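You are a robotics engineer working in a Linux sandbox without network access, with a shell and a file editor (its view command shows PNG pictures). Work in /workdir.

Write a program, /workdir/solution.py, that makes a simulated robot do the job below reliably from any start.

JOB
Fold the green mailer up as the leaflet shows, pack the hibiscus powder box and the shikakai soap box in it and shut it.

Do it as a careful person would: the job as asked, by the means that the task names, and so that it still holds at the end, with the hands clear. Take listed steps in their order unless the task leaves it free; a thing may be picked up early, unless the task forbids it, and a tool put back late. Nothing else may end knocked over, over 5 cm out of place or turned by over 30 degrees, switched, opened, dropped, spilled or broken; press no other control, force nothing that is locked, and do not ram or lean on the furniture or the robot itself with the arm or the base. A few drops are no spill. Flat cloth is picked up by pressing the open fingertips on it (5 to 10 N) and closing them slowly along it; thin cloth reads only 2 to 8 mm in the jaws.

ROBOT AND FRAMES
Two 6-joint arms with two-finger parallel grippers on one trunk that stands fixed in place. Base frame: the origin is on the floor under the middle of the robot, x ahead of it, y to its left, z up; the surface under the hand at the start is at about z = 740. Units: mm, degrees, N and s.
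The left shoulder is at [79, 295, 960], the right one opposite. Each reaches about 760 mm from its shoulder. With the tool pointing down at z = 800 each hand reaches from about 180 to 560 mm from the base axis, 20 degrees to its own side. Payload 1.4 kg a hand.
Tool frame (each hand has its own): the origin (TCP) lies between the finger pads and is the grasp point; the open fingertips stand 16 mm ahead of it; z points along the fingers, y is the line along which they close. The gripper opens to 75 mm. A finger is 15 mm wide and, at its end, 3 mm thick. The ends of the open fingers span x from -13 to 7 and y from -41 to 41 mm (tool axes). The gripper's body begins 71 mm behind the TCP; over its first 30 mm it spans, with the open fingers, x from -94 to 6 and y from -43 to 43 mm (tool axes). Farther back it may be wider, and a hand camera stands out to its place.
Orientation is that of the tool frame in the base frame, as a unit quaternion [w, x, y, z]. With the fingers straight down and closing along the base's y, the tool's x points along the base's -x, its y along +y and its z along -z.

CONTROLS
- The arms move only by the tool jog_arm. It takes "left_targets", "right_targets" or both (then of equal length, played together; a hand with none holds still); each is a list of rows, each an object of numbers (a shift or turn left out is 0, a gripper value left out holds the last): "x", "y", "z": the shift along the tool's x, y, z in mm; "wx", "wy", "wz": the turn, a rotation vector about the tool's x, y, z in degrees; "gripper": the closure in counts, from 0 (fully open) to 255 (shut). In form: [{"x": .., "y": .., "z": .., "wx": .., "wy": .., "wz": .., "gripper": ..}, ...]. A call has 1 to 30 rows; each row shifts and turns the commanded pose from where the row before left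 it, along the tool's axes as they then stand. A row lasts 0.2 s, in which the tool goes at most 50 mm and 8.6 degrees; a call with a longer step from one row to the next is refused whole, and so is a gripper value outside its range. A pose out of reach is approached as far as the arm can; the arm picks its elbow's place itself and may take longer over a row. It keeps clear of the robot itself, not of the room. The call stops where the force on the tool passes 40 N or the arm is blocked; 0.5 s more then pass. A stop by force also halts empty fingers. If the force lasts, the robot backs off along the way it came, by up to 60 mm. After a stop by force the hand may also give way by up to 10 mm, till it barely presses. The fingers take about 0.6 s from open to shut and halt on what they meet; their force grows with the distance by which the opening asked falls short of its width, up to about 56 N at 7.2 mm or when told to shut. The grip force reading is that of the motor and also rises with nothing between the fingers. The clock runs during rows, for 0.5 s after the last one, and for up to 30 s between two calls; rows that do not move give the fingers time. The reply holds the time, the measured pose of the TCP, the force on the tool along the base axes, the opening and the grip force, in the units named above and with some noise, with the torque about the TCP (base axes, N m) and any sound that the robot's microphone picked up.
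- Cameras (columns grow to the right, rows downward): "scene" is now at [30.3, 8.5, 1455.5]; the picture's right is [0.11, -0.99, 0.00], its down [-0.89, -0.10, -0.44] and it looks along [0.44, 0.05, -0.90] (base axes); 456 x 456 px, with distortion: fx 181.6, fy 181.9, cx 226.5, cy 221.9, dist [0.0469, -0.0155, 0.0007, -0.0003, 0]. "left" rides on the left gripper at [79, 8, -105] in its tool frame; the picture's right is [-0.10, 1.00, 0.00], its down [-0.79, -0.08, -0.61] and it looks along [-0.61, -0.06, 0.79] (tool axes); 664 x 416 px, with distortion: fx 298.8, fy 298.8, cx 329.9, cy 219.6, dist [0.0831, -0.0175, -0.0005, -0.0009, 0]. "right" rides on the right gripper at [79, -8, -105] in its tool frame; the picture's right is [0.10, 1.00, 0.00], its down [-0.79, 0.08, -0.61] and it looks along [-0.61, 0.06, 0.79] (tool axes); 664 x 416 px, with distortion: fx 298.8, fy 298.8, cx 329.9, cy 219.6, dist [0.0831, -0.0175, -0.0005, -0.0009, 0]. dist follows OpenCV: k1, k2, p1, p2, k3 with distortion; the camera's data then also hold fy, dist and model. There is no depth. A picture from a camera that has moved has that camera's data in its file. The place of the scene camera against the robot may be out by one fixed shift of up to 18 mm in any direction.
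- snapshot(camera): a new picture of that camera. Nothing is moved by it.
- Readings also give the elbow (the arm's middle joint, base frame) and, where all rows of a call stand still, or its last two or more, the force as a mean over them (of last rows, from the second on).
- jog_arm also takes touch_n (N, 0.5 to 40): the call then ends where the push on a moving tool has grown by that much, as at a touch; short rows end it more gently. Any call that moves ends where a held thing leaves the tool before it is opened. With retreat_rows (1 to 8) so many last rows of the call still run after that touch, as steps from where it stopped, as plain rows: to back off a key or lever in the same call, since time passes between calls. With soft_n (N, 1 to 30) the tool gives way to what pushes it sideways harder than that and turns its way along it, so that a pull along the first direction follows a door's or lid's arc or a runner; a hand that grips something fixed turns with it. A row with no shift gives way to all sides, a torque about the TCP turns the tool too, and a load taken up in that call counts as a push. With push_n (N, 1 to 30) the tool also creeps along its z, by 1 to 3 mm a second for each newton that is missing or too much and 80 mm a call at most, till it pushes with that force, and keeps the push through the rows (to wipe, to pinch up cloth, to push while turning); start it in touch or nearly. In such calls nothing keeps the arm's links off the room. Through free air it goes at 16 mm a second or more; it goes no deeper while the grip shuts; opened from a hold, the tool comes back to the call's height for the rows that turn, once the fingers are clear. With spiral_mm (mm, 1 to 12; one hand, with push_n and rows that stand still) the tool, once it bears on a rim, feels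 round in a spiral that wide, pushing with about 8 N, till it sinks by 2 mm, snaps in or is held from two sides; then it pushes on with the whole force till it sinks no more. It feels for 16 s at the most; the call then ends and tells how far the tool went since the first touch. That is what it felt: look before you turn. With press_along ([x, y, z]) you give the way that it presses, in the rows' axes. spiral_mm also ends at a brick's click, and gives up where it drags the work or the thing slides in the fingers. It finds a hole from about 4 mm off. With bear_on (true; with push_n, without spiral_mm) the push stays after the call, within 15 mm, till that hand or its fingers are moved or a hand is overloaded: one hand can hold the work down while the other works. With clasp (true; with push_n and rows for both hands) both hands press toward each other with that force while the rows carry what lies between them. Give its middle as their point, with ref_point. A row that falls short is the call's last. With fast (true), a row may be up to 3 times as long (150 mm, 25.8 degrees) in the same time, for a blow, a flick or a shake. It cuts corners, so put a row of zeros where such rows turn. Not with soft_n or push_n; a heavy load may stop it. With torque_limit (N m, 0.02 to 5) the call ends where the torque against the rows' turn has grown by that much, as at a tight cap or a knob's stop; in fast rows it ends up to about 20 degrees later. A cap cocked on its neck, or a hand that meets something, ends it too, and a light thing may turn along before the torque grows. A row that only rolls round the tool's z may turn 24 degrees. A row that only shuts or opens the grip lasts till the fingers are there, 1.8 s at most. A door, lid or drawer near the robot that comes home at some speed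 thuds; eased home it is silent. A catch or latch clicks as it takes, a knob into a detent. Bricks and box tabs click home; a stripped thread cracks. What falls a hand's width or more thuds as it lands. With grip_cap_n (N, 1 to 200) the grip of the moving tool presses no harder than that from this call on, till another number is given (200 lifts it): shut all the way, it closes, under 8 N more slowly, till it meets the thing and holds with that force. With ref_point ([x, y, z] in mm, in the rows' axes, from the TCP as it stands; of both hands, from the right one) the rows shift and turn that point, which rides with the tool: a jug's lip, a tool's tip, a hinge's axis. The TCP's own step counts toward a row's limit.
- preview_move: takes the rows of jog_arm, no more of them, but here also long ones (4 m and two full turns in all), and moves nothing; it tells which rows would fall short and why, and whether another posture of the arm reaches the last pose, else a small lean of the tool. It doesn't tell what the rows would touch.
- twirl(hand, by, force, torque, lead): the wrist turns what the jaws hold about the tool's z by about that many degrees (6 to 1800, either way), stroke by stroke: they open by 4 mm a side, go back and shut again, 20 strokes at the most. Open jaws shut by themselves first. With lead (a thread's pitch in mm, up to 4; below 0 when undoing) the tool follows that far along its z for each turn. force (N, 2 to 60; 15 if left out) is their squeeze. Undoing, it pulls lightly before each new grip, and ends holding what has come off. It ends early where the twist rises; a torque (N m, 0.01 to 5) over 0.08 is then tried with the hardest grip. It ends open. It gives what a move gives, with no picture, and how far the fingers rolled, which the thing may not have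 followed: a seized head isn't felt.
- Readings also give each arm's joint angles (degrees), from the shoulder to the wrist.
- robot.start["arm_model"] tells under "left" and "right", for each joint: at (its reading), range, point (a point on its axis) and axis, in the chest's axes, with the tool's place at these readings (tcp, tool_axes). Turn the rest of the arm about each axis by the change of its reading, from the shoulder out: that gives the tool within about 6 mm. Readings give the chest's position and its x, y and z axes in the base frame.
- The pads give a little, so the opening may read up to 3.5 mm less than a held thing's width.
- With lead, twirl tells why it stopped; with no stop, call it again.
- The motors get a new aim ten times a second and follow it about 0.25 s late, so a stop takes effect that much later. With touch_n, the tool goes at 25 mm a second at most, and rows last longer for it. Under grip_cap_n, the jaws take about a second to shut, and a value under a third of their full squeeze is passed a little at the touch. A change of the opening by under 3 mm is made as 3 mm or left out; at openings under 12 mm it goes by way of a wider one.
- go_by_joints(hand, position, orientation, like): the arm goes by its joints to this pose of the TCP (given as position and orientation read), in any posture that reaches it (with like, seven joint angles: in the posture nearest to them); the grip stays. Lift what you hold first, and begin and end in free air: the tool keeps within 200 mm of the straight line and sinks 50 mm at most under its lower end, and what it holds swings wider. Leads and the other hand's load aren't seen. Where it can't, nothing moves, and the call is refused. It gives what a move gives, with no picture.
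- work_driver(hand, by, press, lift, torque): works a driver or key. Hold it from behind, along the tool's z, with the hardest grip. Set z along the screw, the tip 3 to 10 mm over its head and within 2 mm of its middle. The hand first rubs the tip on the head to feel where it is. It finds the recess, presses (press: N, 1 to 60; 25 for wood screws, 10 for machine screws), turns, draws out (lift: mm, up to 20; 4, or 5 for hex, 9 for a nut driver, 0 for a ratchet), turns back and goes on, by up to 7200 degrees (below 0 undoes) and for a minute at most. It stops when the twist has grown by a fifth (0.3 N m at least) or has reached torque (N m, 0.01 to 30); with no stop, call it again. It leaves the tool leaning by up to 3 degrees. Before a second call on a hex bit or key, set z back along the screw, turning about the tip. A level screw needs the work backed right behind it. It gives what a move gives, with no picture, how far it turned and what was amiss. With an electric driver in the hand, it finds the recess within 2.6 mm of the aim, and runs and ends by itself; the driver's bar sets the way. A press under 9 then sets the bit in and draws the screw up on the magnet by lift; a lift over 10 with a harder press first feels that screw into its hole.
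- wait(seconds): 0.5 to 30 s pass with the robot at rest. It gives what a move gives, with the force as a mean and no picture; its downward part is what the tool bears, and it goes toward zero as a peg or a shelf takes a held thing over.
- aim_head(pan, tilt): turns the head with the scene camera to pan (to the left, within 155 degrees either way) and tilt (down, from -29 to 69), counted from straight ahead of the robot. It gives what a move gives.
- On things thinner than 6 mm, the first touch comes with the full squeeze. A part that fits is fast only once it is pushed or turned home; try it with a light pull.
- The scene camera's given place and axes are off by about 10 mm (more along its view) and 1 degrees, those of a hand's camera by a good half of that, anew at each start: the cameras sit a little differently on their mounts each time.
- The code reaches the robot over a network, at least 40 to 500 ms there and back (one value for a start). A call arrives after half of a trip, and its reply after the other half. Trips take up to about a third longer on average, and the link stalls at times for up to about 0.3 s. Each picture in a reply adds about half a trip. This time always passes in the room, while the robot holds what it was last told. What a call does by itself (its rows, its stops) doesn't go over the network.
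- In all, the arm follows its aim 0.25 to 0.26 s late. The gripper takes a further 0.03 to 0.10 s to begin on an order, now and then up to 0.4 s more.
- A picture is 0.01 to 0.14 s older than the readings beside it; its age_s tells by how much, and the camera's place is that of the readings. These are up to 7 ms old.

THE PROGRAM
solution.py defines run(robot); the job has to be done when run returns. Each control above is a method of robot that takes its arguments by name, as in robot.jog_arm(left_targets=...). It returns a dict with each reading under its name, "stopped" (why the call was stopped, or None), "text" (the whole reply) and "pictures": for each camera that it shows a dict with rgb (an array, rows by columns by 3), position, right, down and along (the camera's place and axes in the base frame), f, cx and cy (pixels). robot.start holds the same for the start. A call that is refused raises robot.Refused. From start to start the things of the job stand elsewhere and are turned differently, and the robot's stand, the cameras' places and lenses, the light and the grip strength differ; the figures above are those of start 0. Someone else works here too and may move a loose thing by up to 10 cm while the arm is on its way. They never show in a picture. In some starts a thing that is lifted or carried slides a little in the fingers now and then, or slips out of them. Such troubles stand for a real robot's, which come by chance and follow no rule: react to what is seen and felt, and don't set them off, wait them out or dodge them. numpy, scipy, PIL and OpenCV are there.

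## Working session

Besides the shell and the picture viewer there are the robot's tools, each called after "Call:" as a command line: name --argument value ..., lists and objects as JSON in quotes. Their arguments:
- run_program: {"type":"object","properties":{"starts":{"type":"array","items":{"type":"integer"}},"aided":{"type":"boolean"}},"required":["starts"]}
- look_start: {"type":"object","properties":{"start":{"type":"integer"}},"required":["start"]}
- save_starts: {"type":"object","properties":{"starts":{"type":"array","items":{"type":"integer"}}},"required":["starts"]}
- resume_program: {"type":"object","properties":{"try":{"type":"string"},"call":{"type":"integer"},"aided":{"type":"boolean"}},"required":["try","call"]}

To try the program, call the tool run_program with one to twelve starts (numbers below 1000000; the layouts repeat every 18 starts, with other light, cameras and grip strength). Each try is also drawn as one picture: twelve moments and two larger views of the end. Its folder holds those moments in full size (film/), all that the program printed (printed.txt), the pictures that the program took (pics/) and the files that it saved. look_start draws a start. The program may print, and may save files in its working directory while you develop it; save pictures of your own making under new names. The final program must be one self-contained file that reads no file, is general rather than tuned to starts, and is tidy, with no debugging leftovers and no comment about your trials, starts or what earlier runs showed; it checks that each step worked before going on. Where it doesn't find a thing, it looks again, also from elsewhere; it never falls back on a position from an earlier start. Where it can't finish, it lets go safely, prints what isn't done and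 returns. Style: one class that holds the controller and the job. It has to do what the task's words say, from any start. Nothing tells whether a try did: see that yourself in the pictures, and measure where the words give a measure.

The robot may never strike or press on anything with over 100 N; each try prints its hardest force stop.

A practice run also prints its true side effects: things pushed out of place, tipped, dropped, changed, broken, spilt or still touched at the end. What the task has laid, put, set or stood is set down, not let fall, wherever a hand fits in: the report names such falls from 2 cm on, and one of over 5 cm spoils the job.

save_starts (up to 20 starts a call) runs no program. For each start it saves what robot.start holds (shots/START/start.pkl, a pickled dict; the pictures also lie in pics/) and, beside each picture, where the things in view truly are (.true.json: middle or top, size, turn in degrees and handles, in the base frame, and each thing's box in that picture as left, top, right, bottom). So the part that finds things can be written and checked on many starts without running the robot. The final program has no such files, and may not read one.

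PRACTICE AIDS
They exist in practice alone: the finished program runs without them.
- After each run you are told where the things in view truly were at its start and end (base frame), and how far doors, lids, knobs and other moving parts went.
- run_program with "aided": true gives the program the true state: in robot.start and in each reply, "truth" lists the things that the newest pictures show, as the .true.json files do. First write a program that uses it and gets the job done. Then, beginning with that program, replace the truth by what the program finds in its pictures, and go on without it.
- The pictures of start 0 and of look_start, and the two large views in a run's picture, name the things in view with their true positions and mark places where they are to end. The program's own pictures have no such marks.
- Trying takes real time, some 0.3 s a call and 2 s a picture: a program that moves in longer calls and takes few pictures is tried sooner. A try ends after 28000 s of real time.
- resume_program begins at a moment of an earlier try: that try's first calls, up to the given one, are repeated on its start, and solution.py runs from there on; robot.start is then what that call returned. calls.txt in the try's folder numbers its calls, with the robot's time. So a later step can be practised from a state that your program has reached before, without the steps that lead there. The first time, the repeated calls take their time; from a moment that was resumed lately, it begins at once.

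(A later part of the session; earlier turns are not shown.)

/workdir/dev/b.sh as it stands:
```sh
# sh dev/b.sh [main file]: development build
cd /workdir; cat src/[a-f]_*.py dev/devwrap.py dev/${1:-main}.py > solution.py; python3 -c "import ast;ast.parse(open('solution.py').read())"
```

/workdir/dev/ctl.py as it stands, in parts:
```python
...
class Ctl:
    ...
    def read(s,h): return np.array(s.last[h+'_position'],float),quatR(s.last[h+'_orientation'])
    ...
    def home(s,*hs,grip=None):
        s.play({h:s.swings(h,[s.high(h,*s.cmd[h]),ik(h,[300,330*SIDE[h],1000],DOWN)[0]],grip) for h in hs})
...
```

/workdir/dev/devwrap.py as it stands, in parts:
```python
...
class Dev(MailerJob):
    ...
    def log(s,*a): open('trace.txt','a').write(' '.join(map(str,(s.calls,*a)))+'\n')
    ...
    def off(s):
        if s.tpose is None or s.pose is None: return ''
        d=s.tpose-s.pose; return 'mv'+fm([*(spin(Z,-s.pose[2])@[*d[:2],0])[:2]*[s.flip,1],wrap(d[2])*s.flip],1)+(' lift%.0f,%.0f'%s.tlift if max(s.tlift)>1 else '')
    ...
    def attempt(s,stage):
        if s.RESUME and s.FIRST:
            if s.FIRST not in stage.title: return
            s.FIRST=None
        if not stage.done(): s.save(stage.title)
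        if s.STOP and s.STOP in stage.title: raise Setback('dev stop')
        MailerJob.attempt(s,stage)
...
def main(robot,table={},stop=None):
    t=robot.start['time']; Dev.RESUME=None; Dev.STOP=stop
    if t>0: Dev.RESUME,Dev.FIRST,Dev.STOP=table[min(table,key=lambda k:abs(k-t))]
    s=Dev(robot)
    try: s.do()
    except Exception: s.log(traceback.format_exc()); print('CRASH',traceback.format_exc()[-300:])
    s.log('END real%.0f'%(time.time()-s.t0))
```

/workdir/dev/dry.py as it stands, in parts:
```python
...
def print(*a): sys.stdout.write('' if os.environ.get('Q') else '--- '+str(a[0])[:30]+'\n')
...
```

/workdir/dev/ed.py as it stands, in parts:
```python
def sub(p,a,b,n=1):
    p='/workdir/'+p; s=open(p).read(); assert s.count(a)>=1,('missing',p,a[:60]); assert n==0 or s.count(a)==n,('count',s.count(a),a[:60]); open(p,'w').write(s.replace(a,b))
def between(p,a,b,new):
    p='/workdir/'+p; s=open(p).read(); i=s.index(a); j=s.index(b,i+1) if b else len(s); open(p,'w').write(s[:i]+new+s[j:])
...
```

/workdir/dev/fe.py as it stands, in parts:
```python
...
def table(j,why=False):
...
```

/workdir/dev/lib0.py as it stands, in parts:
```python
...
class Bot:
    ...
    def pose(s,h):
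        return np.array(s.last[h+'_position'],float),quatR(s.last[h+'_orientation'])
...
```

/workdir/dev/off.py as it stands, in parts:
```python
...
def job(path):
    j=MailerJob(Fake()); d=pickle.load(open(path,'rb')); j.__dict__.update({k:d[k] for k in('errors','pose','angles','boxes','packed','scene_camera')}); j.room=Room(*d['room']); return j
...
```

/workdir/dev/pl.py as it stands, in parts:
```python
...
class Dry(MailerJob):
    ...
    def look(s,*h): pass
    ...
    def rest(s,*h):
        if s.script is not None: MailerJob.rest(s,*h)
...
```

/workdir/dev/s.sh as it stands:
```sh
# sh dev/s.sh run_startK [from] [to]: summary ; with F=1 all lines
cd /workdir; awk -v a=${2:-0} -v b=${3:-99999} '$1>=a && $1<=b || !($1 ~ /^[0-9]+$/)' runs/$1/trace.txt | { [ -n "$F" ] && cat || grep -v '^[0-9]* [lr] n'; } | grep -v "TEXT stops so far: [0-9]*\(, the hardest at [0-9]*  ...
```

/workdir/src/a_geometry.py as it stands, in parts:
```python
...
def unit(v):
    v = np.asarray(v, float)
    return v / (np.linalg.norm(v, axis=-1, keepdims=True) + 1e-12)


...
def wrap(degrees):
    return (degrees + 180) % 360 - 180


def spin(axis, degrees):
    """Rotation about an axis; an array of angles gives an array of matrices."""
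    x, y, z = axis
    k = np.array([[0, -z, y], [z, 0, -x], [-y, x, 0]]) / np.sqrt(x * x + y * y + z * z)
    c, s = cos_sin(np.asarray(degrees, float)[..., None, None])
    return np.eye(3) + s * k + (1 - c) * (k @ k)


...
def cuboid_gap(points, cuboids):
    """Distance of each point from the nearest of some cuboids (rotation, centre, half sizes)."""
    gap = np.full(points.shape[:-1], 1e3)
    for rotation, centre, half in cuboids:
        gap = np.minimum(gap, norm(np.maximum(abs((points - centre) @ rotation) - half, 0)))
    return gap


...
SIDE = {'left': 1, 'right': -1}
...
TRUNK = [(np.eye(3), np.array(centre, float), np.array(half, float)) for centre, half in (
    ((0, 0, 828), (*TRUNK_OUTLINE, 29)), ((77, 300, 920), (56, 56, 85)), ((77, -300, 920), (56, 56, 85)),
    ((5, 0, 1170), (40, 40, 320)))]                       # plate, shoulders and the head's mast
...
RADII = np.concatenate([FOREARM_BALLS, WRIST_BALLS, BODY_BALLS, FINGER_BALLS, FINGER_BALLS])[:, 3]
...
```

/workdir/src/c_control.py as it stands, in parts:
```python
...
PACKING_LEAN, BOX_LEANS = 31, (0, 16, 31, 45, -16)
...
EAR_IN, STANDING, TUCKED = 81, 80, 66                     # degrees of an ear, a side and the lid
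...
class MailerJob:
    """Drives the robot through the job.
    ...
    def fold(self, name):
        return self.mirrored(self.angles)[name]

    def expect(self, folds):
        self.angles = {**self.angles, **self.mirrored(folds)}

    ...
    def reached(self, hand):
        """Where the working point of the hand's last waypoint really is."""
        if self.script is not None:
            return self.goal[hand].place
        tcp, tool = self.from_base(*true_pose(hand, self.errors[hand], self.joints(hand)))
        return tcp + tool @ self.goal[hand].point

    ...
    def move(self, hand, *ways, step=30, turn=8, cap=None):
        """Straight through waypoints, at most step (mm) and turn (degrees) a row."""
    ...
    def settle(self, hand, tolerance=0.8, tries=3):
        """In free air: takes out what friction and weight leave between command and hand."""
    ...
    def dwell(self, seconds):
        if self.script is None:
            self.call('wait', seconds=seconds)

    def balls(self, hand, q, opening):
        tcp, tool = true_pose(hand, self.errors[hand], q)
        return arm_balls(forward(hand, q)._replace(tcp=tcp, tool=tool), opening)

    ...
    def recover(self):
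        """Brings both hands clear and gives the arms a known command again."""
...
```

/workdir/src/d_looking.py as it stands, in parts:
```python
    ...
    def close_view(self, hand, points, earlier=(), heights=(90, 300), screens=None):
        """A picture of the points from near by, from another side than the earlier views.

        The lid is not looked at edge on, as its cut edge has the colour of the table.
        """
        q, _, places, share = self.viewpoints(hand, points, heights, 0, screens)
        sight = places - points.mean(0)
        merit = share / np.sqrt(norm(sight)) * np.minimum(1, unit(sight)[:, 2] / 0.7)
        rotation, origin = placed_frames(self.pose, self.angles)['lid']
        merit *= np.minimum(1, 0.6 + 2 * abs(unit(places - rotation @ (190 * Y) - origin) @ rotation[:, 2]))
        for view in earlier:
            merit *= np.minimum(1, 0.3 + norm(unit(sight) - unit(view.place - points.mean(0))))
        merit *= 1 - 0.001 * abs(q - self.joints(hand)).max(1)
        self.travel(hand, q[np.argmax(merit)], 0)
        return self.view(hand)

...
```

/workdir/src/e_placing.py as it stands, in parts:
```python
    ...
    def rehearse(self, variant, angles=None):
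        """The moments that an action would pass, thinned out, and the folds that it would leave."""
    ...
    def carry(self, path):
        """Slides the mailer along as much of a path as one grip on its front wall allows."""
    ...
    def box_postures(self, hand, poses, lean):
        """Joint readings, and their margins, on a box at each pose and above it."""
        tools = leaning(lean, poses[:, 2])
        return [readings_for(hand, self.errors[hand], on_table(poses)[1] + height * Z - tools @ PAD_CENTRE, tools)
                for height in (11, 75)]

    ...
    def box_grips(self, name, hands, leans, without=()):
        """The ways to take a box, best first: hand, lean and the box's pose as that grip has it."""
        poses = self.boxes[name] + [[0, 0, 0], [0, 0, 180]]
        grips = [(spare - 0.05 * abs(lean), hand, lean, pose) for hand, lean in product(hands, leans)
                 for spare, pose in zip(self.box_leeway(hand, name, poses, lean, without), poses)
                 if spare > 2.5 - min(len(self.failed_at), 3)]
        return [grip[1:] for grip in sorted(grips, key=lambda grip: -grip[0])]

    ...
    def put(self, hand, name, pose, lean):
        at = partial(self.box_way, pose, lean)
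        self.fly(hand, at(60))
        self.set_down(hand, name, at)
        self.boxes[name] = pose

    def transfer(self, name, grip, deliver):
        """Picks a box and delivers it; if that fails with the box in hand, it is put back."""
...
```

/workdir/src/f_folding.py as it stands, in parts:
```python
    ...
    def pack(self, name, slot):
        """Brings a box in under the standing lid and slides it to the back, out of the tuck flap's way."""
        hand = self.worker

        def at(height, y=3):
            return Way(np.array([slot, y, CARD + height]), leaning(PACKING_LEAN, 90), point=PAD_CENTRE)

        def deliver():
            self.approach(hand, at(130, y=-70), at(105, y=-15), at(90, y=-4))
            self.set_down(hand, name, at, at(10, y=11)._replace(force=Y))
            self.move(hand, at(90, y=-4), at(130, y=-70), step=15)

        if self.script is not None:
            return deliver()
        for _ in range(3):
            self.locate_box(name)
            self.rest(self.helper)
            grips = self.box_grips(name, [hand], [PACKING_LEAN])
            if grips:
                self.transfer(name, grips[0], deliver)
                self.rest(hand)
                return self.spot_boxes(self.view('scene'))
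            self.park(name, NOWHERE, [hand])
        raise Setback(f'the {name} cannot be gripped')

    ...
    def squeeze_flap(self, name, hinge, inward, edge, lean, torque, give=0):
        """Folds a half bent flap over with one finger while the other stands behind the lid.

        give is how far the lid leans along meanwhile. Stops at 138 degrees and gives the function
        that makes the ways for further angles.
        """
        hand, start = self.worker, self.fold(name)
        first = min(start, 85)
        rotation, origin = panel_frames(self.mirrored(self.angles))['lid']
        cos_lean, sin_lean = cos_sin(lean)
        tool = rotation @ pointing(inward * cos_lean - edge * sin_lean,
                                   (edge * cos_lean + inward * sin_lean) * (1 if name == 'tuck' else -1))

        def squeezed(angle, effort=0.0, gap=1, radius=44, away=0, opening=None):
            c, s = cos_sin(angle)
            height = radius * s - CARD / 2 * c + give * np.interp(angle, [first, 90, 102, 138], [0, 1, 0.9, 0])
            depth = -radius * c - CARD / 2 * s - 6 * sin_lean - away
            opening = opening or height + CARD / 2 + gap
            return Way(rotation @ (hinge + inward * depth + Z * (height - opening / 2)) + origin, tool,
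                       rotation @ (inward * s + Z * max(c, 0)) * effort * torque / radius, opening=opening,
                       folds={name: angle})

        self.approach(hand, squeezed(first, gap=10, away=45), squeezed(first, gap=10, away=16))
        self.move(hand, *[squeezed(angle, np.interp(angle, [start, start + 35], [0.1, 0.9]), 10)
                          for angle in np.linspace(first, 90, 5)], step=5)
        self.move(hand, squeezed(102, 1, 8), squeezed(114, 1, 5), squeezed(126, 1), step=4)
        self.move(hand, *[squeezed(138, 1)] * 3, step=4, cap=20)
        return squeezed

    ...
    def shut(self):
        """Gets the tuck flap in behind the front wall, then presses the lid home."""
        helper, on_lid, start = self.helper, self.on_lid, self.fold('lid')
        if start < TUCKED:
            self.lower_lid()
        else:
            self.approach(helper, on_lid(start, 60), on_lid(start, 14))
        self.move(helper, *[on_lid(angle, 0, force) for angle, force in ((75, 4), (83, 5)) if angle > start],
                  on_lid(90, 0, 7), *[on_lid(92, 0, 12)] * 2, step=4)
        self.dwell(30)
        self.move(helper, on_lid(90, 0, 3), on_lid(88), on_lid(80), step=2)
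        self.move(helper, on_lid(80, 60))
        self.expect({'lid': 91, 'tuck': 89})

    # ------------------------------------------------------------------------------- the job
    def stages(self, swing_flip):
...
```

```bash
cd /workdir && cat src/e_placing.py
```

```text
    # ------------------------------------------------------------------- where to work from

    def rehearse(self, variant, angles=None):
        """The moments that an action would pass, thinned out, and the folds that it would leave."""
        state = dict(vars(self))
        self.goal, self.jaws, self.holding, self.clicked = dict(self.goal), dict(self.jaws), set(), set()
        self.flip, self.worker, self.angles, self.script = *variant[:2], angles or self.angles, []
        variant.action()
        moments, angles = self.script, self.angles
        vars(self).update(state)
        script, last = [], {}
        for moment in moments:
            before = last.get(moment.hand)
            if (before is None or before.tcp is None or moment.tcp is None or norm(moment.tcp - before.tcp) > 15
                    or abs(moment.tool - before.tool).max() > 0.1 or norm(moment.force - before.force) > 5):
                script.append(moment)
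                last[moment.hand] = moment
        return script, angles

    def card_leeway(self, angles, poses):
        """How far the mailer stays from what stands about and from tipping off the table."""
        points = placed(card_samples(angles), poses)
        gap = np.min([on_map(self.room.things, points), cuboid_gap(points, TRUNK[:1]),
                      norm(points[..., :2]) - PEDESTAL], (0, -1))
        weight = placed(face_points(angles).mean(0)[None], poses)[..., 0, :]
        return np.minimum(gap + 5, on_map(self.room.support, weight) - 50) / 2

    def leeway(self, script, poses, rigid=ARM_BALLS):
        """What a script has to spare with the mailer at each pose; rigid balls must miss the card."""
        moves = [moment for moment in script if moment.tcp is not None]
        (yaw, centre), alive = on_table(poses), np.arange(len(poses))
        for moment in moves[::5] + moves[2::5]:
            alive = alive[inverse(moment.hand, centre[alive] + yaw[alive] @ moment.tcp,
                                  yaw[alive] @ moment.tool)[1] > HOPELESS]
        spare, arms = np.full(len(poses), HOPELESS), {}
        spare[alive] = AMPLE
        for moment in script:
            if moment.tcp is None:
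                arms.pop(moment.hand, None)
                continue
            q, margin, command = self.postures(moment, poses[alive])
            turn, origin = yaw[alive], centre[alive]
            chain = forward(moment.hand, q)._replace(tcp=origin + turn @ moment.tcp, tool=turn @ moment.tool)
            balls = arms[moment.hand] = arm_balls(chain, moment.opening)
            own, card = (balls[:, :rigid] - origin[:, None]) @ turn, panel_cuboids(panel_frames(moment.angles))
            gaps = [self.room_gap(balls, RADII) - 5, (cuboid_gap(balls, TRUNK) - RADII).min(1) - 3,
                    (np.minimum(cuboid_gap(own, card), own[..., 2]) - RADII[:rigid]).min(1) + 4]
            if len(arms) == 2:
                gaps += [arm_gap(arms[hand], arms[OTHER[hand]]) - 8 for hand in SIDE]
            if moment.place[2] < 13 or moment.force[2] < -8:
                gaps.append(on_map(self.room.support, origin + turn @ moment.place) - 10)
            least = np.min([spare[alive], margin, joint_margin(command) + 5, *np.array(gaps) / 2], 0)
            spare[alive], keep = np.maximum(least, HOPELESS), least > HOPELESS
            alive, arms = alive[keep], {hand: balls[keep] for hand, balls in arms.items()}
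        return spare

    def discomfort(self, script, poses):
        """The cost of doing a script with the mailer at each pose."""
        spare = self.leeway(script, poses.reshape(-1, 3)).reshape(poses.shape[:-1])
        alive = spare > HOPELESS
        for moment in [moment for moment in script if moment.tcp is not None][::12]:
            spare[alive] = np.minimum(spare[alive], self.card_leeway(moment.angles, poses[alive]))
        return np.where(spare > HOPELESS, 40 * (AMPLE - spare) + 60 * np.maximum(3 - spare, 0), 1e4)

    def tolls(self, staying):
        """The cost of taking the mailer one step through each of POSES; staying names boxes that are not to move."""
        toll = 4 + 15 * np.maximum(6 - self.card_leeway(self.angles, POSES), 0) + 30 * nearness(POSES, self.snags)
        card, (yaw, centre) = depth_inside(discs(card_samples(self.angles), 20)), on_table(POSES)
        for name in set(self.boxes) - self.packed:
            corners = (box_corners(name, self.boxes[name]) - centre[..., None, :]) @ yaw
            toll += (120 if name in staying else 6) * (on_map(card, corners).max(-1) > -5)
        toll[[0, -1]] = toll[:, [0, -1]] = 1e3
        return toll

    def course(self, cost, toll):
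        """The cost still to come from each of POSES, and the cheapest chain of poses from here.

        As the mailer is not placed exactly, it ends where the poses round about are cheap too.
        """
        steps = np.mgrid[-1:2, -1:2, -1:2].transpose(1, 2, 3, 0)
        about = uniform_filter(np.minimum(cost, 1000), 3, mode='wrap')
        to_come = cost = cost + 0.3 * (about - about.min())
        for _ in range(70):
            to_come = np.minimum(cost, grey_erosion(to_come, structure=-3 * norm(steps), mode='wrap') + toll)
        cell = np.int32(np.round((self.pose - POSES[0, 0, 0]) / POSE_STEP))
        cells = [np.r_[np.clip(cell[:2], 1, np.array(cost.shape[:2]) - 2), cell[2]]]
        while len(cells) < 80:
            here, around = tuple(cells[-1] % cost.shape), cells[-1] + steps.reshape(-1, 3)
            if to_come[here] >= cost[here]:
                break
            cells.append(around[np.argmin(to_come[tuple((around % cost.shape).T)] + 3 * norm(steps).ravel())])
        return to_come, np.array([self.pose, *POSES[0, 0, 0] + np.array(cells)[1:] * POSE_STEP])

    def zone(self, script, pose, path=()):
        """Map of the distance into where the card or the hands' low parts pass at a box's height."""
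        points = [placed(card_samples(self.angles), step) for step in path]
        moves = [moment for moment in script if moment.tcp is not None]
        points += [placed(card_samples(moment.angles), pose) for moment in moves[::12]]
        radii = [np.full(len(part), 14) for part in points]
        for moment in moves:
            points.append(self.balls(moment.hand, self.postures(moment, pose)[0], moment.opening))
            radii.append(RADII + 8)
        points, radii = np.concatenate(points), np.concatenate(radii)
        low = points[:, 2] - radii < TABLE + 28
        return depth_inside(cv2.morphologyEx(np.uint8(discs(points[low], radii[low])), cv2.MORPH_CLOSE, np.ones((9, 9))) > 0)

    def crowding(self, script, poses, discomfort):
        """The cost of boxes lying where a script needs room, with the mailer at each pose."""
        sample = poses.reshape(-1, 3)[np.argmin(discomfort)]
        zone, cost = self.zone(script, sample), 0
        for name in set(self.boxes) - self.packed:
            turn = sample[2] - poses[..., 2]
            seen = turned(spin(Z, turn), self.boxes[name] - poses * [1, 1, 0]) + sample * [1, 1, 0] + turn[..., None] * Z
            cost += (500 if name in self.stuck else 50) * np.clip(intrusion(zone, name, seen) / 25 + 0.4, 0, 1)
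        return cost

    def foresee(self, stages):
        """Notes where the stages will probably need room, so that boxes are put out of their way."""
        angles, pose, poses = self.angles, self.pose, POSES[::2, ::2, ::2].reshape(-1, 3)
        for stage in stages:
            scripts, ends = zip(*(self.rehearse(variant, angles) for variant in stage.variants))
            cost = np.array([self.discomfort(script, poses) for script in scripts]) + 0.3 * pose_gap(poses, pose)
            variant, best = np.unravel_index(np.argmin(cost), cost.shape)
            angles, pose = ends[variant], poses[best]
            self.later_zones[stage.title] = self.zone(scripts[variant], pose)

    def prepare(self, stage):
        """Moves the mailer, and boxes that are in the way, till a stage can be done; says how."""
        self.spot_boxes(self.view('scene'))
        for name in sorted(set(BOXES) - self.packed - set(self.boxes)):
            self.locate_box(name)
        scripts, fields, movable = [self.rehearse(variant)[0] for variant in stage.variants], None, True
        self.stuck = set()

        def discomforts(poses):
            return [self.discomfort(script, poses) + 120 * nearness(poses, self.failed_at) for script in scripts]

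        def costs(poses, discomforts):
            return [discomfort + self.crowding(script, poses, discomfort)
                    + (self.blocking(variant.box, [variant.worker], poses) if variant.box else 0)
                    for script, variant, discomfort in zip(scripts, stage.variants, discomforts)]

        for attempt in range(20):
            here = np.ravel(costs(self.pose[None], discomforts(self.pose[None])))
            slack, path = 160 + 15 * attempt, [self.pose]
            if movable and min(here) > slack:
                fields, toll = fields or discomforts(POSES), self.tolls(self.stuck)
                there = costs(POSES, fields)
                to_come, path = self.course(np.min(there, 0), toll)
            if len(path) == 1 or min(here) < at_poses(to_come, path[:1])[0] + slack:
                self.require(min(here) < 1e4, 'there is no room to work')
                if not self.clear_boxes(self.zone(scripts[np.argmin(here)], self.pose)):
                    return stage.variants[np.argmin(here)]
                continue
            best = np.argmin([at_poses(field, path[-1:])[0] for field in there])
            if self.clear_boxes(self.zone(scripts[best], path[-1], path)):
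                continue
            if self.angles['front'] > 60 and self.carry(path):
                self.look()
            else:
                movable = self.drag(to_come, toll)
        raise Setback('the mailer could not be brought into place')

    # ------------------------------------------------------------------------ moving the mailer

    def front_grip(self, x, tool, height, angle=89, force=0, opening=None):
        """Fingers on either face of the standing front wall."""
        return Way(on_card('front', {'front': angle}, x, -56.5 - height + CARD / 2), spin(X, 90 - angle) @ tool,
                   -force * Z, opening=opening)

    def take_front(self, hand, x, tool):
        grip = partial(self.front_grip, x, tool, angle=self.angles['front'])
        self.approach(hand, grip(110, opening=32), grip(76))
        self.move(hand, grip(36), step=10)
        self.pinch(hand, self.front_grip(x, tool, 36)._replace(folds={'front': 89}))

    def let_go(self, hand):
        way = self.goal[hand]._replace(force=0 * Z, folds={})
        self.move(hand, way, way, way._replace(opening=30), way, way, way._replace(place=way.place + 78 * Z), step=20)

    def carry(self, path):
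        """Slides the mailer along as much of a path as one grip on its front wall allows."""
        self.flip, options = 1, []
        for hand in SIDE:
            for toward, lean, x in product((0, 180), (0, 20, 38, -20), (28, -28)):
                tool = leaning(lean, toward)
                reach, hold = ([self.moment(hand, self.front_grip(x, tool, height))] for height in (110, 36))
                spare = np.minimum.accumulate(np.minimum(self.leeway(reach, path, BULKY_BALLS),
                                                         self.leeway(hold, path, BULKY_BALLS)))
                steps = np.sum(spare > 2)
                options.append((steps + 0.2 * spare[steps - 1] - 0.01 * abs(lean), steps, hand, x, tool))
        _, steps, hand, x, tool = max(options, key=lambda option: option[0])
        if steps < 2:
            return False
        self.rest(OTHER[hand])
        self.take_front(hand, x, tool)
        way, rows = self.front_grip(x, tool, 38), []
        for self.pose in np.r_[path[:1], (path[:steps - 2] + path[1:steps - 1] + path[2:steps]) / 3, [path[steps - 1]]]:
            rows += self.rows_to(hand, rows[-1] if rows else self.aim[hand], way, 14, 3.5)
        self.play(hand, rows)
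        self.check_card(hand)
        self.let_go(hand)
        return True

    def plan_drag(self, to_come, toll):
        """The fingertip's pulls on the flat card, best first, each judged with the best one after it."""
        pulls = np.concatenate([length * np.stack(cos_sin(np.arange(0, 360, 22.5)), 1)
                                for length in (20, 45, 80, 130, 200)])
        folded = norm(np.array([on_card(list(PANELS)[panel_at(grab)], self.angles, *grab) for grab in GRABS])
                      - np.c_[GRABS, 0 * GRABS[:, 0]]) > 8
        grabs, pulls = np.repeat(GRABS[~folded], len(pulls), 0), np.tile(pulls, (np.sum(~folded), 1))

        def pulled(poses):
            ends, start = dragged(poses, grabs, pulls)
            tips = np.array([start, start + pulls])
            reach = np.min([norm(tips - base[:2]).max(0) for base in ARM_BASE.values()], 0)
            able = (reach < 540) & np.all((tips[..., 0] > 250) & (on_map(self.room.support, tips) > 25), 0)
            fare = (at_poses(toll, ends) + at_poses(toll, (poses + ends) / 2)) * norm(pulls) / 80
            return ends, np.where(able, 12 + fare, np.inf)

        ends, fare = pulled(self.pose[None])
        able = np.nonzero(np.isfinite(fare))[0]
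        further, second_fare = pulled(ends[able, None])
        stopping, going_on = at_poses(to_come, ends[able]), (at_poses(to_come, further) + second_fare).min(1)
        order = able[np.argsort(fare[able] + np.minimum(stopping, going_on) + 0.3 * stopping)]
        return zip(grabs[order], pulls[order], ends[order])

    def finger_pull(self, start, pull, height):
        """A hand and its lean for drawing a fingertip from start (base frame), and the ways of it."""
        self.flip, options = 1, []
        for hand, lean, roll in product(SIDE, (0, 18, 36, 55), (0, 70, -70)):
            tool = leaning(lean, heading(start + pull / 2 - ARM_BASE[hand][:2])) @ spin(Z, roll)
            ways = [Way(*self.from_base(np.r_[at, TABLE + height + up], tool), opening=0)
                    for at, up in ((start, 55), (start, 0), (start + pull, 0), (start + pull, 55))]
            spare = self.leeway([self.moment(hand, way) for way in ways], self.pose[None], BULKY_BALLS)[0]
            options.append((spare - 0.06 * lean - 0.01 * abs(roll), hand, ways))
        merit, hand, ways = max(options, key=lambda option: option[0])
        return (hand, ways) if merit > 1 - min(len(self.failed_at), 3) else None

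    def pull(self, hand, ways, force):
        hover, start, end, _ = ways
        self.approach(hand, hover, start._replace(place=start.place + 9 * Z))
        self.move(hand, start._replace(place=start.place - 6 * Z), start._replace(force=-force * Z), step=10)
        self.move(hand, end._replace(force=force * (0.55 * unit(end.place - start.place) - Z)), step=14)
        self.lift_off(hand, 55)
        self.rest(*SIDE)

    def drag(self, to_come, toll):
        """Draws the flat mailer some way with a fingertip, and says whether that can be done."""
        for grab, pull, end in islice(self.plan_drag(to_come, toll), 40):
            plan = self.finger_pull(placed(np.r_[grab, 0][None], self.pose)[0, :2], pull, CARD / 2)
            if plan:
                if not self.clear_boxes(self.zone([], end, np.linspace(self.pose, end, 8))):
                    self.pull(*plan, 6)
                    start, self.pose = self.pose, (self.pose + 3 * end) / 4
                    self.glance()
                    if pose_gap(self.pose, start) < 0.2 * pose_gap(end, start):
                        self.snags.append((start + end) / 2)
                return True
        return False

    # ------------------------------------------------------------------------- moving the boxes

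    def box_way(self, pose, lean, height, opening=None):
        """Fingers across a box at a pose of the base frame."""
        return Way(*self.from_base(np.r_[pose[:2], TABLE + height], leaning(lean, pose[2])), point=PAD_CENTRE,
                   opening=opening)

    def box_postures(self, hand, poses, lean):
        """Joint readings, and their margins, on a box at each pose and above it."""
        tools = leaning(lean, poses[:, 2])
        return [readings_for(hand, self.errors[hand], on_table(poses)[1] + height * Z - tools @ PAD_CENTRE, tools)
                for height in (11, 75)]

    def box_leeway(self, hand, name, poses, lean, without=()):
        """What the hand has to spare on a box at each pose; with without=None, only within its reach."""
        spare = np.full(len(poses), AMPLE)
        for q, margin in self.box_postures(hand, poses, lean):
            spare = np.minimum(spare, margin)
            if without is not None:
                spare = np.minimum(spare, self.clearance(hand, q, FULL_OPENING, (name, 'table', *without)) / 2 + 3)
        return spare

    def box_grips(self, name, hands, leans, without=()):
        """The ways to take a box, best first: hand, lean and the box's pose as that grip has it."""
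        poses = self.boxes[name] + [[0, 0, 0], [0, 0, 180]]
        grips = [(spare - 0.05 * abs(lean), hand, lean, pose) for hand, lean in product(hands, leans)
                 for spare, pose in zip(self.box_leeway(hand, name, poses, lean, without), poses)
                 if spare > 2.5 - min(len(self.failed_at), 3)]
        return [grip[1:] for grip in sorted(grips, key=lambda grip: -grip[0])]

    def blocking(self, name, packers, poses):
        """The cost of the mailer's standing, at each pose, between the arms and a box.

        A box that no packer can take as it lies costs more, as it has to be moved first.
        """
        direct = self.box_grips(name, packers, [PACKING_LEAN], ['mailer'])
        place = self.boxes[name][:2]
        grips = direct or self.box_grips(name, SIDE, BOX_LEANS, ['mailer'])[:2] or [
            (hand, PACKING_LEAN, np.r_[place, heading(place - ARM_BASE[hand][:2])]) for hand in SIDE]
        (yaw, centre), card, gaps = on_table(poses), panel_cuboids(panel_frames(self.angles)), []
        for hand, lean, pose in grips:
            q = np.concatenate([q for q, _ in self.box_postures(hand, pose[None], lean)])
            balls = self.balls(hand, q, FULL_OPENING)[:, :BULKY_BALLS:2].reshape(-1, 3)
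            gap = cuboid_gap((balls - centre[..., None, :]) @ yaw, card) - np.tile(RADII[:BULKY_BALLS:2], 2)
            gaps.append(gap.min(-1))
        return 12 * np.maximum(45 - np.max(gaps, 0), 0) + (0 if direct else 200)

    def slide_aside(self, cost):
        """Takes the mailer to where a cost is lower, round the boxes, and says whether it did."""
        if self.angles['front'] < 60 or not self.carry(self.course(cost, self.tolls(BOXES))[1]):
            return False
        self.look()
        return True

    def has_box(self, hand, name):
        return abs(self.reading[hand + '_opening'] - BOXES[name][1] + 1) < 6

    def pick(self, hand, name, pose, lean):
        """Takes a box after a last look at it; gives the pose that it had."""
        self.fly(hand, self.box_way(pose, lean, 80, FULL_OPENING))
        found = find_box(self.view(hand), name, self.on_the_table)
        if found and found[1] < 2.5:
            change = found[0] - pose
            change[2] = wrap(2 * change[2]) / 2
            self.boxes[name], pose = found[0], pose + change
            self.require(norm(change) < 20, f'the {name} was moved')
        else:
            self.spot_boxes(self.view('scene'))
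            self.require(norm(self.boxes[name][:2] - pose[:2]) < 15, f'the {name} was moved')
        at = partial(self.box_way, pose, lean)
        self.move(hand, at(36))
        self.settle(hand)
        self.move(hand, at(11), step=10)
        self.require(self.reached(hand)[2] < 18, f'the fingers came down on the {name}')
        self.grip(hand, 0, rows=7, cap=18)
        self.require(self.has_box(hand, name), f'the {name} is not in the jaws')
        tool = leaning(lean, pose[2])
        self.load[hand] = (box_corners(name, pose) - on_table(pose)[1] - 11 * Z) @ tool + PAD_CENTRE
        del self.boxes[name]
        self.move(hand, at(60), step=15)
        return pose

    def set_down(self, hand, name, at, *slide):
        """Lowers a box from 35 mm and lets go; at gives the way for a height, slide what comes between."""
        self.move(hand, at(35), step=12)
        self.settle(hand, 1.5, 2)
        self.require(self.has_box(hand, name), f'the {name} slipped out')
        self.move(hand, at(8), *slide, step=6)
        self.move(hand, self.goal[hand]._replace(force=0 * Z, opening=BOXES[name][1] + 7),
                  *[self.goal[hand]._replace(force=0 * Z)] * 2, at(14), at(65), step=15)
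        self.load[hand] = None

    def put(self, hand, name, pose, lean):
        at = partial(self.box_way, pose, lean)
        self.fly(hand, at(60))
        self.set_down(hand, name, at)
        self.boxes[name] = pose

    def transfer(self, name, grip, deliver):
        """Picks a box and delivers it; if that fails with the box in hand, it is put back."""
        self.flip, (hand, lean, pose) = 1, grip
        pose = self.pick(hand, name, pose, lean)
        try:
            deliver()
        except Setback:
            if self.load[hand] is not None and self.has_box(hand, name):
                self.put(hand, name, pose, lean)
            raise

    def parking_places(self, name, zone):
        """Poses for a box outside a zone, and the cost of each."""
        spots = MAP_POINTS[::4, ::4].reshape(-1, 3)
        card = depth_inside(discs(self.card_points(), 14))
        free = (on_map(self.room.support, spots) > 55) & (on_map(self.room.things, spots) > 65) & (
            on_map(card, spots) < -65)
        for other in set(self.boxes) - self.packed - {name}:
            free &= norm(spots[:, :2] - self.boxes[other][:2]) > 115
        poses = np.array([(x, y, yaw) for x, y, _ in spots[free] for yaw in range(-180, 180, 20)])
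        cost = 20 * np.maximum(intrusion(zone, name, poses) + 20, 0) + 0.05 * norm(poses[:, :2] - self.boxes[name][:2])
        for later in self.later_zones.values():
            cost += np.clip(intrusion(later, name, poses) + 45, 0, 40)
        return poses, cost

    def packing_cost(self, name, poses, packers, without=('mailer',)):
        """How hard it would be to take a box for packing from each pose."""
        spare = np.max([self.box_leeway(hand, name, poses + [0, 0, turn], PACKING_LEAN, without)
                        for hand in packers or SIDE for turn in (0, 180)], 0)
        return (40 if packers else 6) * np.clip(10 - spare, 0, 14)

    def park(self, name, zone, packers=()):
        """Puts a box out of a zone, where it can be taken for packing (by one of the packers).

        It counts as stuck if no place is much farther out of the zone.
        """
        self.locate_box(name)
        self.rest(*SIDE)
        poses, cost = self.parking_places(name, zone)
        rough_cost, options = cost + self.packing_cost(name, poses, packers, None), []
        for hand, lean, pose in self.box_grips(name, SIDE, BOX_LEANS)[:5]:
            order = np.argsort(rough_cost + 10 * (AMPLE - self.box_leeway(hand, name, poses, lean, None)))
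            best = np.r_[order[:100], order[100:800:7]]
            spare = self.box_leeway(hand, name, poses[best], lean)
            total = cost[best] + self.packing_cost(name, poses[best], packers) + 15 * (AMPLE - spare)
            total[spare < 7 - len(self.failed_at)] = np.inf
            options.append((total.min() + 10 * len(options), (hand, lean, pose), poses[best[np.argmin(total)]]))
        total, grip, target = min(options, key=lambda option: option[0], default=(np.inf, None, None))
        if np.isfinite(total):
            if packers or intrusion(zone, name, target) < intrusion(zone, name, self.boxes[name]) - 12:
                return self.transfer(name, grip, partial(self.put, grip[0], name, target, grip[1]))
        elif packers or not options:
            blocked = self.blocking(name, (), self.pose) > 300
            if blocked and self.slide_aside(self.blocking(name, (), POSES)) or self.draw_box(name):
                return
        self.require(not packers, f'the {name} cannot be reached')
        self.stuck.add(name)

    def draw_box(self, name):
        """Draws a box that cannot be gripped to where it can, with a fingertip on its top; says whether it did."""
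        start = self.boxes[name]
        pulls = np.concatenate([length * np.stack([*cos_sin(np.arange(0, 360, 15)), np.zeros(24)], 1)
                                for length in (30, 60, 90, 130)])
        ends, passed = start + pulls, start + pulls * np.array([0.5, 1])[:, None, None]
        others = [box_corners(other, pose) for other, pose in self.boxes.items() if other not in {name, *self.packed}]
        in_the_way = np.maximum(depth_inside(discs(np.concatenate([self.card_points(), *others]), 22)), -self.room.things)
        room = np.minimum(on_map(self.room.support, ends) - 45, -intrusion(in_the_way, name, passed).max(0))
        spare = np.max([self.box_leeway(hand, name, ends + [0, 0, turn], lean)
                        for hand, lean, turn in product(SIDE, BOX_LEANS, (0, 180))], 0)
        merit = np.minimum(spare, 10) + np.minimum(room, 0) - 0.02 * norm(pulls)
        for end in ends[np.argsort(-merit)[:12]]:
            plan = self.finger_pull(start[:2], (end - start)[:2], BOXES[name][2] - 1)
            if plan:
                self.pull(*plan, 5)
                self.boxes[name] = end
                return True
        return False

    def clear_boxes(self, zone):
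        """Parks a box that lies in a zone, or notes that it is stuck; says whether there was one."""
        for name in sorted(set(self.boxes) - self.packed - self.stuck):
            if intrusion(zone, name, self.boxes[name]) > -4:
                self.park(name, zone)
                return True
        return False
```

```bash
cd /workdir && cat > /tmp/e.py <<'E'
exec(open('/workdir/dev/ed.py').read())
sub(D,'''        The lid is not looked at edge on, as its cut edge has the colour of the table.
        """''','''        The lid is not looked at edge on, as its cut edge has the colour of the table. Once it is
        down it is looked at from behind, for only then does its free edge stand out against the table.
        """''')
sub(D,'''        for view in earlier:
            merit *= np.minimum(1, 0.3''','''        if self.angles['lid'] > TUCKED:
            merit *= np.exp(8 * np.minimum(unit(sight) @ spin(Z, self.pose[2])[:, 1], 0.4))
        for view in earlier:
            merit *= np.minimum(1, 0.3''')
between(F,'''        self.move(helper, *[on_lid(angle, 0, force) for angle, force in ((75, 4), (83, 5)) if angle > start],''','''        self.expect({'lid': 91, 'tuck': 89})''','''        self.move(helper, *[on_lid(angle, 0, force) for angle, force in ((75, 4), (83, 5)) if angle > start],
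                  on_lid(90, 0, 6), step=4)
        self.move(helper, *[in_place(-3, 12)] * 2, step=4)
        self.dwell(30)
        self.move(helper, in_place(0, 3), in_place(4), in_place(14), step=2)
        self.move(helper, in_place(60))
''')
sub(F,'''        """Gets the tuck flap in behind the front wall, then presses the lid home."""
        helper, on_lid, start = self.helper, self.on_lid, self.fold('lid')
''','''        """Gets the tuck flap in behind the front wall, then presses the lid home.

        The finger presses and rises where it has come to lie, since a pull along the lid would free the flap.
        """
        def in_place(rise, force=0):
            return on_lid(91, 0, force)._replace(place=self.reached(helper) + rise * Z)

        helper, on_lid, start = self.helper, self.on_lid, self.fold('lid')
''')
sub(F,'''        self.move(hand, squeezed(102, 1, 8), squeezed(114, 1, 5), squeezed(126, 1), step=4)''',
'''        self.move(hand, squeezed(102, 1 + give / 27, 8), squeezed(114, 1 + give / 27, 5), squeezed(126, 1 + give / 60), step=4)''')
sub(F,'''        give is how far the lid leans along meanwhile. Stops at 138 degrees and gives the function
        that makes the ways for further angles.''','''        give is how far the lid leans along meanwhile, which shortens the finger's lever. Stops at
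        138 degrees and gives the function that makes the ways for further angles.''')
sub(E,'''        scripts, fields, movable = [self.rehearse(variant)[0] for variant in stage.variants], None, True
        self.stuck = set()
''','''        scripts = [self.rehearse(variant)[0] for variant in stage.variants]
        fields, movable, self.stuck = None, self.angles['lid'] < 45, set()
''')
E
cat dev/ed.py; python3 /tmp/e.py && grep -n "def shut" -A24 src/f_folding.py; F=1 W=260 sh dev/s.sh 091_start20 44 58
```

```text
def sub(p,a,b,n=1):
    p='/workdir/'+p; s=open(p).read(); assert s.count(a)>=1,('missing',p,a[:60]); assert n==0 or s.count(a)==n,('count',s.count(a),a[:60]); open(p,'w').write(s.replace(a,b))
def between(p,a,b,new):
    p='/workdir/'+p; s=open(p).read(); i=s.index(a); j=s.index(b,i+1) if b else len(s); open(p,'w').write(s[:i]+new+s[j:])
A,B,C,D,E,F=['src/'+n+'.py' for n in 'a_geometry b_vision c_control d_looking e_placing f_folding'.split()]; W='dev/devwrap.py'
454:    def shut(self):
455-        """Gets the tuck flap in behind the front wall, then presses the lid home.
456-
457-        The finger presses and rises where it has come to lie, since a pull along the lid would free the flap.
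458-        """
459-        def in_place(rise, force=0):
460-            return on_lid(91, 0, force)._replace(place=self.reached(helper) + rise * Z)
461-
462-        helper, on_lid, start = self.helper, self.on_lid, self.fold('lid')
463-        if start < TUCKED:
464-            self.lower_lid()
465-        else:
466-            self.approach(helper, on_lid(start, 60), on_lid(start, 14))
467-        self.move(helper, *[on_lid(angle, 0, force) for angle, force in ((75, 4), (83, 5)) if angle > start],
468-                  on_lid(90, 0, 6), step=4)
469-        self.move(helper, *[in_place(-3, 12)] * 2, step=4)
470-        self.dwell(30)
471-        self.move(helper, in_place(0, 3), in_place(4), in_place(14), step=2)
472-        self.move(helper, in_place(60))
473-        self.expect({'lid': 91, 'tuck': 89})
474-
475-    # ------------------------------------------------------------------------------- the job
476-
477-    def stages(self, swing_flip):
478-        def folded(least, *names):
44 l n11 fly 239,284,1036 e3 mv1.9,-3.6,-0.2   
44 > pick left shikakai soap box 281,213,219
45 l n22 g-208,-98,80 e-1,1,0 F-1,-0,1 op74.8/0 mv1.9,-3.6,-0.2   
47 l n2 g-207,-98,36 e-0,1,1 F-0,-2,2 op74.8/0 mv1.9,-3.6,-0.2   
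48 l n1 g-207,-98,36 e0,1,0 F-0,-1,1 op74.8/0 mv1.9,-3.6,-0.2   
49 l n1 g-207,-98,36 e0,1,0 F-2,0,2 op74.8/0 mv1.9,-3.6,-0.2   
50 l n1 g-207,-98,36 e0,1,0 F-0,0,1 op74.8/0 mv1.9,-3.6,-0.2   
51 TEXT left hand out of reach, approached as far as the arm can: row 3 (row 3: the arm would meet the robot's body; short by 9.0 mm and 0.0 degrees)
51 SETBACK a move fell short
51 l n3 g-207,-98,11 e0,-0,11 F-0,0,1 op74.8/0 mv1.9,-3.6,-0.2   
51 > recover
52 TEXT left hand out of reach, approached as far as the arm can: row 8 (row 8: the arm would meet the robot's body; short by 8.0 mm and 0.0 degrees)
52 SETBACK a move fell short
52 l n13 g-207,-98,11 e0,-0,11 F-1,-0,1 op74.8/0 mv1.9,-3.6,-0.2   
53 TEXT left hand out of reach, approached as far as the arm can: row 8 (row 8: the arm would meet the robot's body; short by 10.0 mm and 0.0 degrees)
53 SETBACK a move fell short
53 l n13 g-207,-98,11 e0,-0,11 F-0,1,0 op74.8/0 mv1.9,-3.6,-0.2   
54 TEXT left hand out of reach, approached as far as the arm can: row 8 (row 8: the arm would meet the robot's body; short by 10.0 mm and 0.0 degrees)
54 SETBACK a move fell short
54 l n13 g-207,-98,11 e0,-0,11 F-1,0,-0 op74.8/0 mv1.9,-3.6,-0.2   
55 l n23 fly 238,284,1033 e3 mv1.9,-3.6,-0.2   
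58 l n13 fly 429,144,999 e3 mv1.9,-3.6,-0.2   
```

```bash
cd /workdir && W=130 sh dev/s.sh 091_start20 55 110 | head -14; cat > /tmp/t.py <<'E'
exec(open('/workdir/dev/off.py').read())
import os
p=sorted(glob.glob('/workdir/runs/091_start20/state_*.pkl'),key=lambda p:int(p.split('_')[-1][:-4]))[0]; print(p)
j=job(p); print(j.boxes)
name='shikakai soap box'; j.boxes[name]=np.array([281,213,39.])
for g in j.box_grips(name,SIDE,BOX_LEANS):
    hand,lean,pose=g
    for q,m in j.box_postures(hand,pose[None],lean)[:1]:
        b=j.balls(hand,q,75); gap=np.array([(cuboid_gap(b,[t])-RADII)[0] for t in TRUNK]); 
        print(hand,lean,pose,q[0],m,gap.min(1),gap.argmin(1))
E
python3 /tmp/t.py; grep -h "meet the robot\|would meet" runs/*/trace.txt | sed -e 's/^[0-9]* //; s/row [0-9]*//g; s/by [0-9.]* mm.*//' | sort | uniq -c; grep -l "would meet" runs/*/trace.txt
```

```text
61 LOOK 0.96 4s 312,-16,-108 mv0.9,-4.5,-0.1 
62 COURSE 312,-16,-108 -> 440,-140,-150 cost 0 togo 116
62 > park shikakai soap box
64 BOX shik 282,213,39 true 278,211,749,-140,0
66 > pick left shikakai soap box 282,213,219
75 > put left shikakai soap box 520,320,-20
81 COURSE 312,-16,-108 -> 360,20,-202 cost 0 togo 105
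81 > drag
92 GLANCE 392,-31,-128 mv3.0,-4.2,0.2
92 COURSE 392,-31,-128 -> 360,20,-202 cost 0 togo 81
92 > drag
101 GLANCE 327,-13,-153 mv2.8,-2.6,0.2
101 COURSE 327,-13,-153 -> 360,20,-202 cost 0 togo 56
101 > drag
/workdir/runs/091_start20/state_40.pkl
{'hibiscus powder box': array([333.1, 310.4, 159.9]), 'shikakai soap box': array([276.8, 211.3,  40. ])}
left 0 [281. 213. 219.] [  33.2   14.1  148.6   16.5   90.4 -105. ] [13.] [ 16.4  59.9 382.1 178.4] [49 49 11  0]
left 0 [281. 213.  39.] [ 14.   20.6 138.5  20.2  90.5  55.8] [36.5] [ 25.4  86.  385.  187.3] [20 20 19 20]
left -16 [281. 213.  39.] [  6.5  31.3 127.5  32.1  79.3  47.1] [47.5] [ 59.1  96.2 414.8 224.4] [20 20 19 20]
left -16 [281. 213. 219.] [ 45.9  17.6 152.1   7.8 106.3 -92.4] [22.9] [  1.2  63.3 329.9 137.7] [10 49  9  6]
      1 TEXT left hand out of reach, approached as far as the arm can:  (: the arm would meet the other arm; short 
      5 TEXT left hand out of reach, approached as far as the arm can:  (: the arm would meet the robot's body; short 
      2 TEXT right hand out of reach, approached as far as the arm can:  (: the arm would meet the other arm; short 
      2 TEXT right hand out of reach, approached as far as the arm can:  (: the arm would meet the robot's body; short 
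runs/078_start2/trace.txt
runs/080_start13/trace.txt
runs/087_start22/trace.txt
runs/089_start61/trace.txt
runs/091_start20/trace.txt
runs/091_start29/trace.txt
runs/091_start95/trace.txt
```

```bash
cd /workdir && for a in "29 252 260" "29 640 648" "29 843 847" "69 668 677" "95 708 714" "95 774 781"; do set -- $a; echo "== $a"; F=1 W=200 sh dev/s.sh 091_start$1 $2 $3 | sed -e 's/ f=[0-9\/]*.*//'; done
```

```text
== 29 252 260
252 l n13 fly 238,285,1033 e3 mv-3.1,0.9,0.4   
252 > pick right shikakai soap box 539,95,19
253 r n15 g-171,-236,80 e-0,-1,-4 F4,4,0 op75.1/0 mv-3.1,0.9,0.4   
255 r n2 g-176,-244,36 e0,1,-4 F-0,0,-1 op75.1/0 mv-3.1,0.9,0.4   
256 r n1 g-176,-244,36 e-1,-0,-2 F1,1,-1 op75.1/0 mv-3.1,0.9,0.4   
257 r n1 g-176,-244,36 e-1,-0,-2 F-2,-1,-0 op75.1/0 mv-3.1,0.9,0.4   
258 r n1 g-176,-244,36 e1,1,-1 F-2,-2,-0 op75.1/0 mv-3.1,0.9,0.4   
259 r n3 g-176,-244,11 e1,-3,8 F4,2,1 op75.1/0 mv-3.1,0.9,0.4   
259 SETBACK the fingers came down on the shikakai soap box
259 > recover
260 r n13 fly 499,90,803 e10 mv-3.1,0.9,0.4   
== 29 640 648
640 BOX hibi 646,210,-4 true 648,210,749,176,0
640 > pick left hibiscus powder box 646,210,-4
641 l n9 g-369,172,80 e1,1,2 F0,-2,0 op74.5/0 mv-0.2,1.1,0.1   
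643 l n2 g-366,173,36 e1,2,2 F0,-3,0 op74.5/0 mv-0.2,1.1,0.1   
644 l n1 g-366,173,36 e-0,-1,-3 F0,2,0 op74.5/0 mv-0.2,1.1,0.1   
645 l n1 g-366,173,36 e0,-1,-3 F0,-4,0 op74.5/0 mv-0.2,1.1,0.1   
646 l n1 g-366,173,36 e-0,-1,-2 F1,1,0 op74.5/0 mv-0.2,1.1,0.1   
647 l n3 g-366,173,11 e0,0,9 F0,0,0 op74.5/0 mv-0.2,1.1,0.1   
647 SETBACK the fingers came down on the hibiscus powder box
647 > recover
648 l n13 fly 613,208,820 e3 mv-0.2,1.1,0.1   
== 29 843 847
843 r n1 g-42,-58,76 e-0,0,-0 F-0,0,0 op32.0/0 mv-3.7,-0.8,-0.0   
844 r n5 g-42,-57,36 e-1,1,0 F0,0,1 op32.0/0 mv-3.7,-0.8,-0.0   
845 r n4 g-42,-57,36 e-1,-0,1 F-0,-1,1 op2.2/58 mv-4.2,3.3,-0.0   
846 TEXT right hand out of reach, approached as far as the arm can: row 6 (row 6: the arm would meet the other arm; short by 5.0 mm and 1.0 degrees)
846 r n12 g-42,-57,37 e-2,-1,-1 F0,-1,7 op2.2/58 mv-4.2,3.3,-0.0   
847 l n8 fly 272,35,916 e2 mv-4.2,3.3,-0.0   
== 69 668 677
668 r n12 fly 239,-284,1034 e3 mv4.7,-2.9,-0.7   
668 > pick left shikakai soap box 594,-55,-39
669 l n17 g-221,155,80 e1,4,0 F-0,-2,-0 op74.9/0 mv4.7,-2.9,-0.7   
672 l n2 g-221,155,36 e-1,3,1 F-1,-7,1 op74.9/0 mv4.7,-2.9,-0.7   
673 l n1 g-221,155,36 e2,-3,-7 F-0,1,-0 op74.9/0 mv4.7,-2.9,-0.7   
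674 l n1 g-221,155,36 e2,-2,-3 F1,6,-2 op74.9/0 mv4.7,-2.9,-0.7   
675 l n1 g-221,155,36 e-1,1,1 F0,-1,-1 op74.9/0 mv4.7,-2.9,-0.7   
676 l n3 g-221,155,11 e1,3,12 F-0,0,0 op74.9/0 mv4.7,-2.9,-0.7   
676 SETBACK the fingers came down on the shikakai soap box
676 > recover
677 l n13 fly 552,-33,808 e8 mv4.7,-2.9,-0.7   
== 95 708 714
709 l n11 g175,-5,74 e-0,3,2 F-1,-1,-1 op2.1/58 mv3.2,5.6,0.4 beR=87 oR=41 tR=-3 iR=7  
710 l n7 g202,-5,101 e-1,2,-3 F-1,-1,1 op29.9/0 mv3.2,5.6,0.4 tR=-1 iR=11  
711 l n7 fly 322,-69,978 e4 mv3.2,5.6,0.4   
713 TEXT left hand out of reach, approached as far as the arm can: row 5 (row 5: the arm would meet the other arm; short by 3.0 mm and 0.0 degrees)
713 l n6 fly 247,-198,1018 e7 mv3.2,5.6,0.4   
714 LOOK 0.92 8s 368,-178,-96 mv3.0,5.2,0.1
714 > roll_side
== 95 774 781
775 r n52 g-282,-50,60 e7,-4,0 F0,-0,0 op51.2/14 mv-4.3,4.4,-0.2   
776 r n3 g-282,-50,35 e6,-5,1 F4,-1,0 op51.2/14 mv-4.3,4.4,-0.2   
777 r n1 g-282,-50,35 e0,-2,-1 F6,-1,-1 op51.2/14 mv-4.3,4.4,-0.2   
778 r n1 g-282,-50,35 e-1,-1,1 F1,1,0 op51.2/14 mv-4.3,4.4,-0.2   
779 r n5 g-282,-50,8 e-1,-1,4 F1,0,0 op51.2/14 mv-4.3,4.4,-0.2   
780 r n8 g-282,-50,65 e-0,0,-5 F0,1,-1 op59.3/0 mv-4.3,4.4,-0.2   
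780 SETBACK there is no place to look from
780 > recover
781 r n17 fly 234,-291,1033 e7 mv-4.3,4.4,-0.2   
```

```bash
cd /workdir && cat > /tmp/e.py <<'E'
exec(open('/workdir/dev/ed.py').read())
sub(E,'''        self.move(hand, at(11), step=10)
''','''        self.move(hand, at(11), step=10)
        self.settle(hand, 5, 2)
''')
sub(E,'''                self.put(hand, name, pose, lean)
            raise
''','''                self.put(hand, name, pose, lean)
            raise
        self.rest(hand)
''')
sub(F,'''                self.transfer(name, grips[0], deliver)
                self.rest(hand)
''','''                self.transfer(name, grips[0], deliver)
''')
E
python3 /tmp/e.py; cat > dev/main.py <<'E'
def run(robot):
    def do(s):
        MailerJob.do(s)
        if s.angles['lid']<80: return
        s.log('EXPERIMENT')
        try:
            s.look(); s.flip=1
            hand='left' if wrap(s.pose[2])>-90 else 'right'
            s.carry(np.array([s.pose,s.pose,s.pose+[3,0,0]])); s.recover()
            s.expect({'lid':91,'tuck':89})
            s.attempt(s.stages(1)[-1]._replace(done=lambda it=iter([True]*9):True)); s.look()
            s.attempt(s.stages(1)[-1])
        except Setback as e: s.log('SETBACK',e)
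        s.recover()
    Dev.do=do
    main(robot)
E
sh dev/b.sh && python3 -c "import solution"
```

```text
(no output)
```

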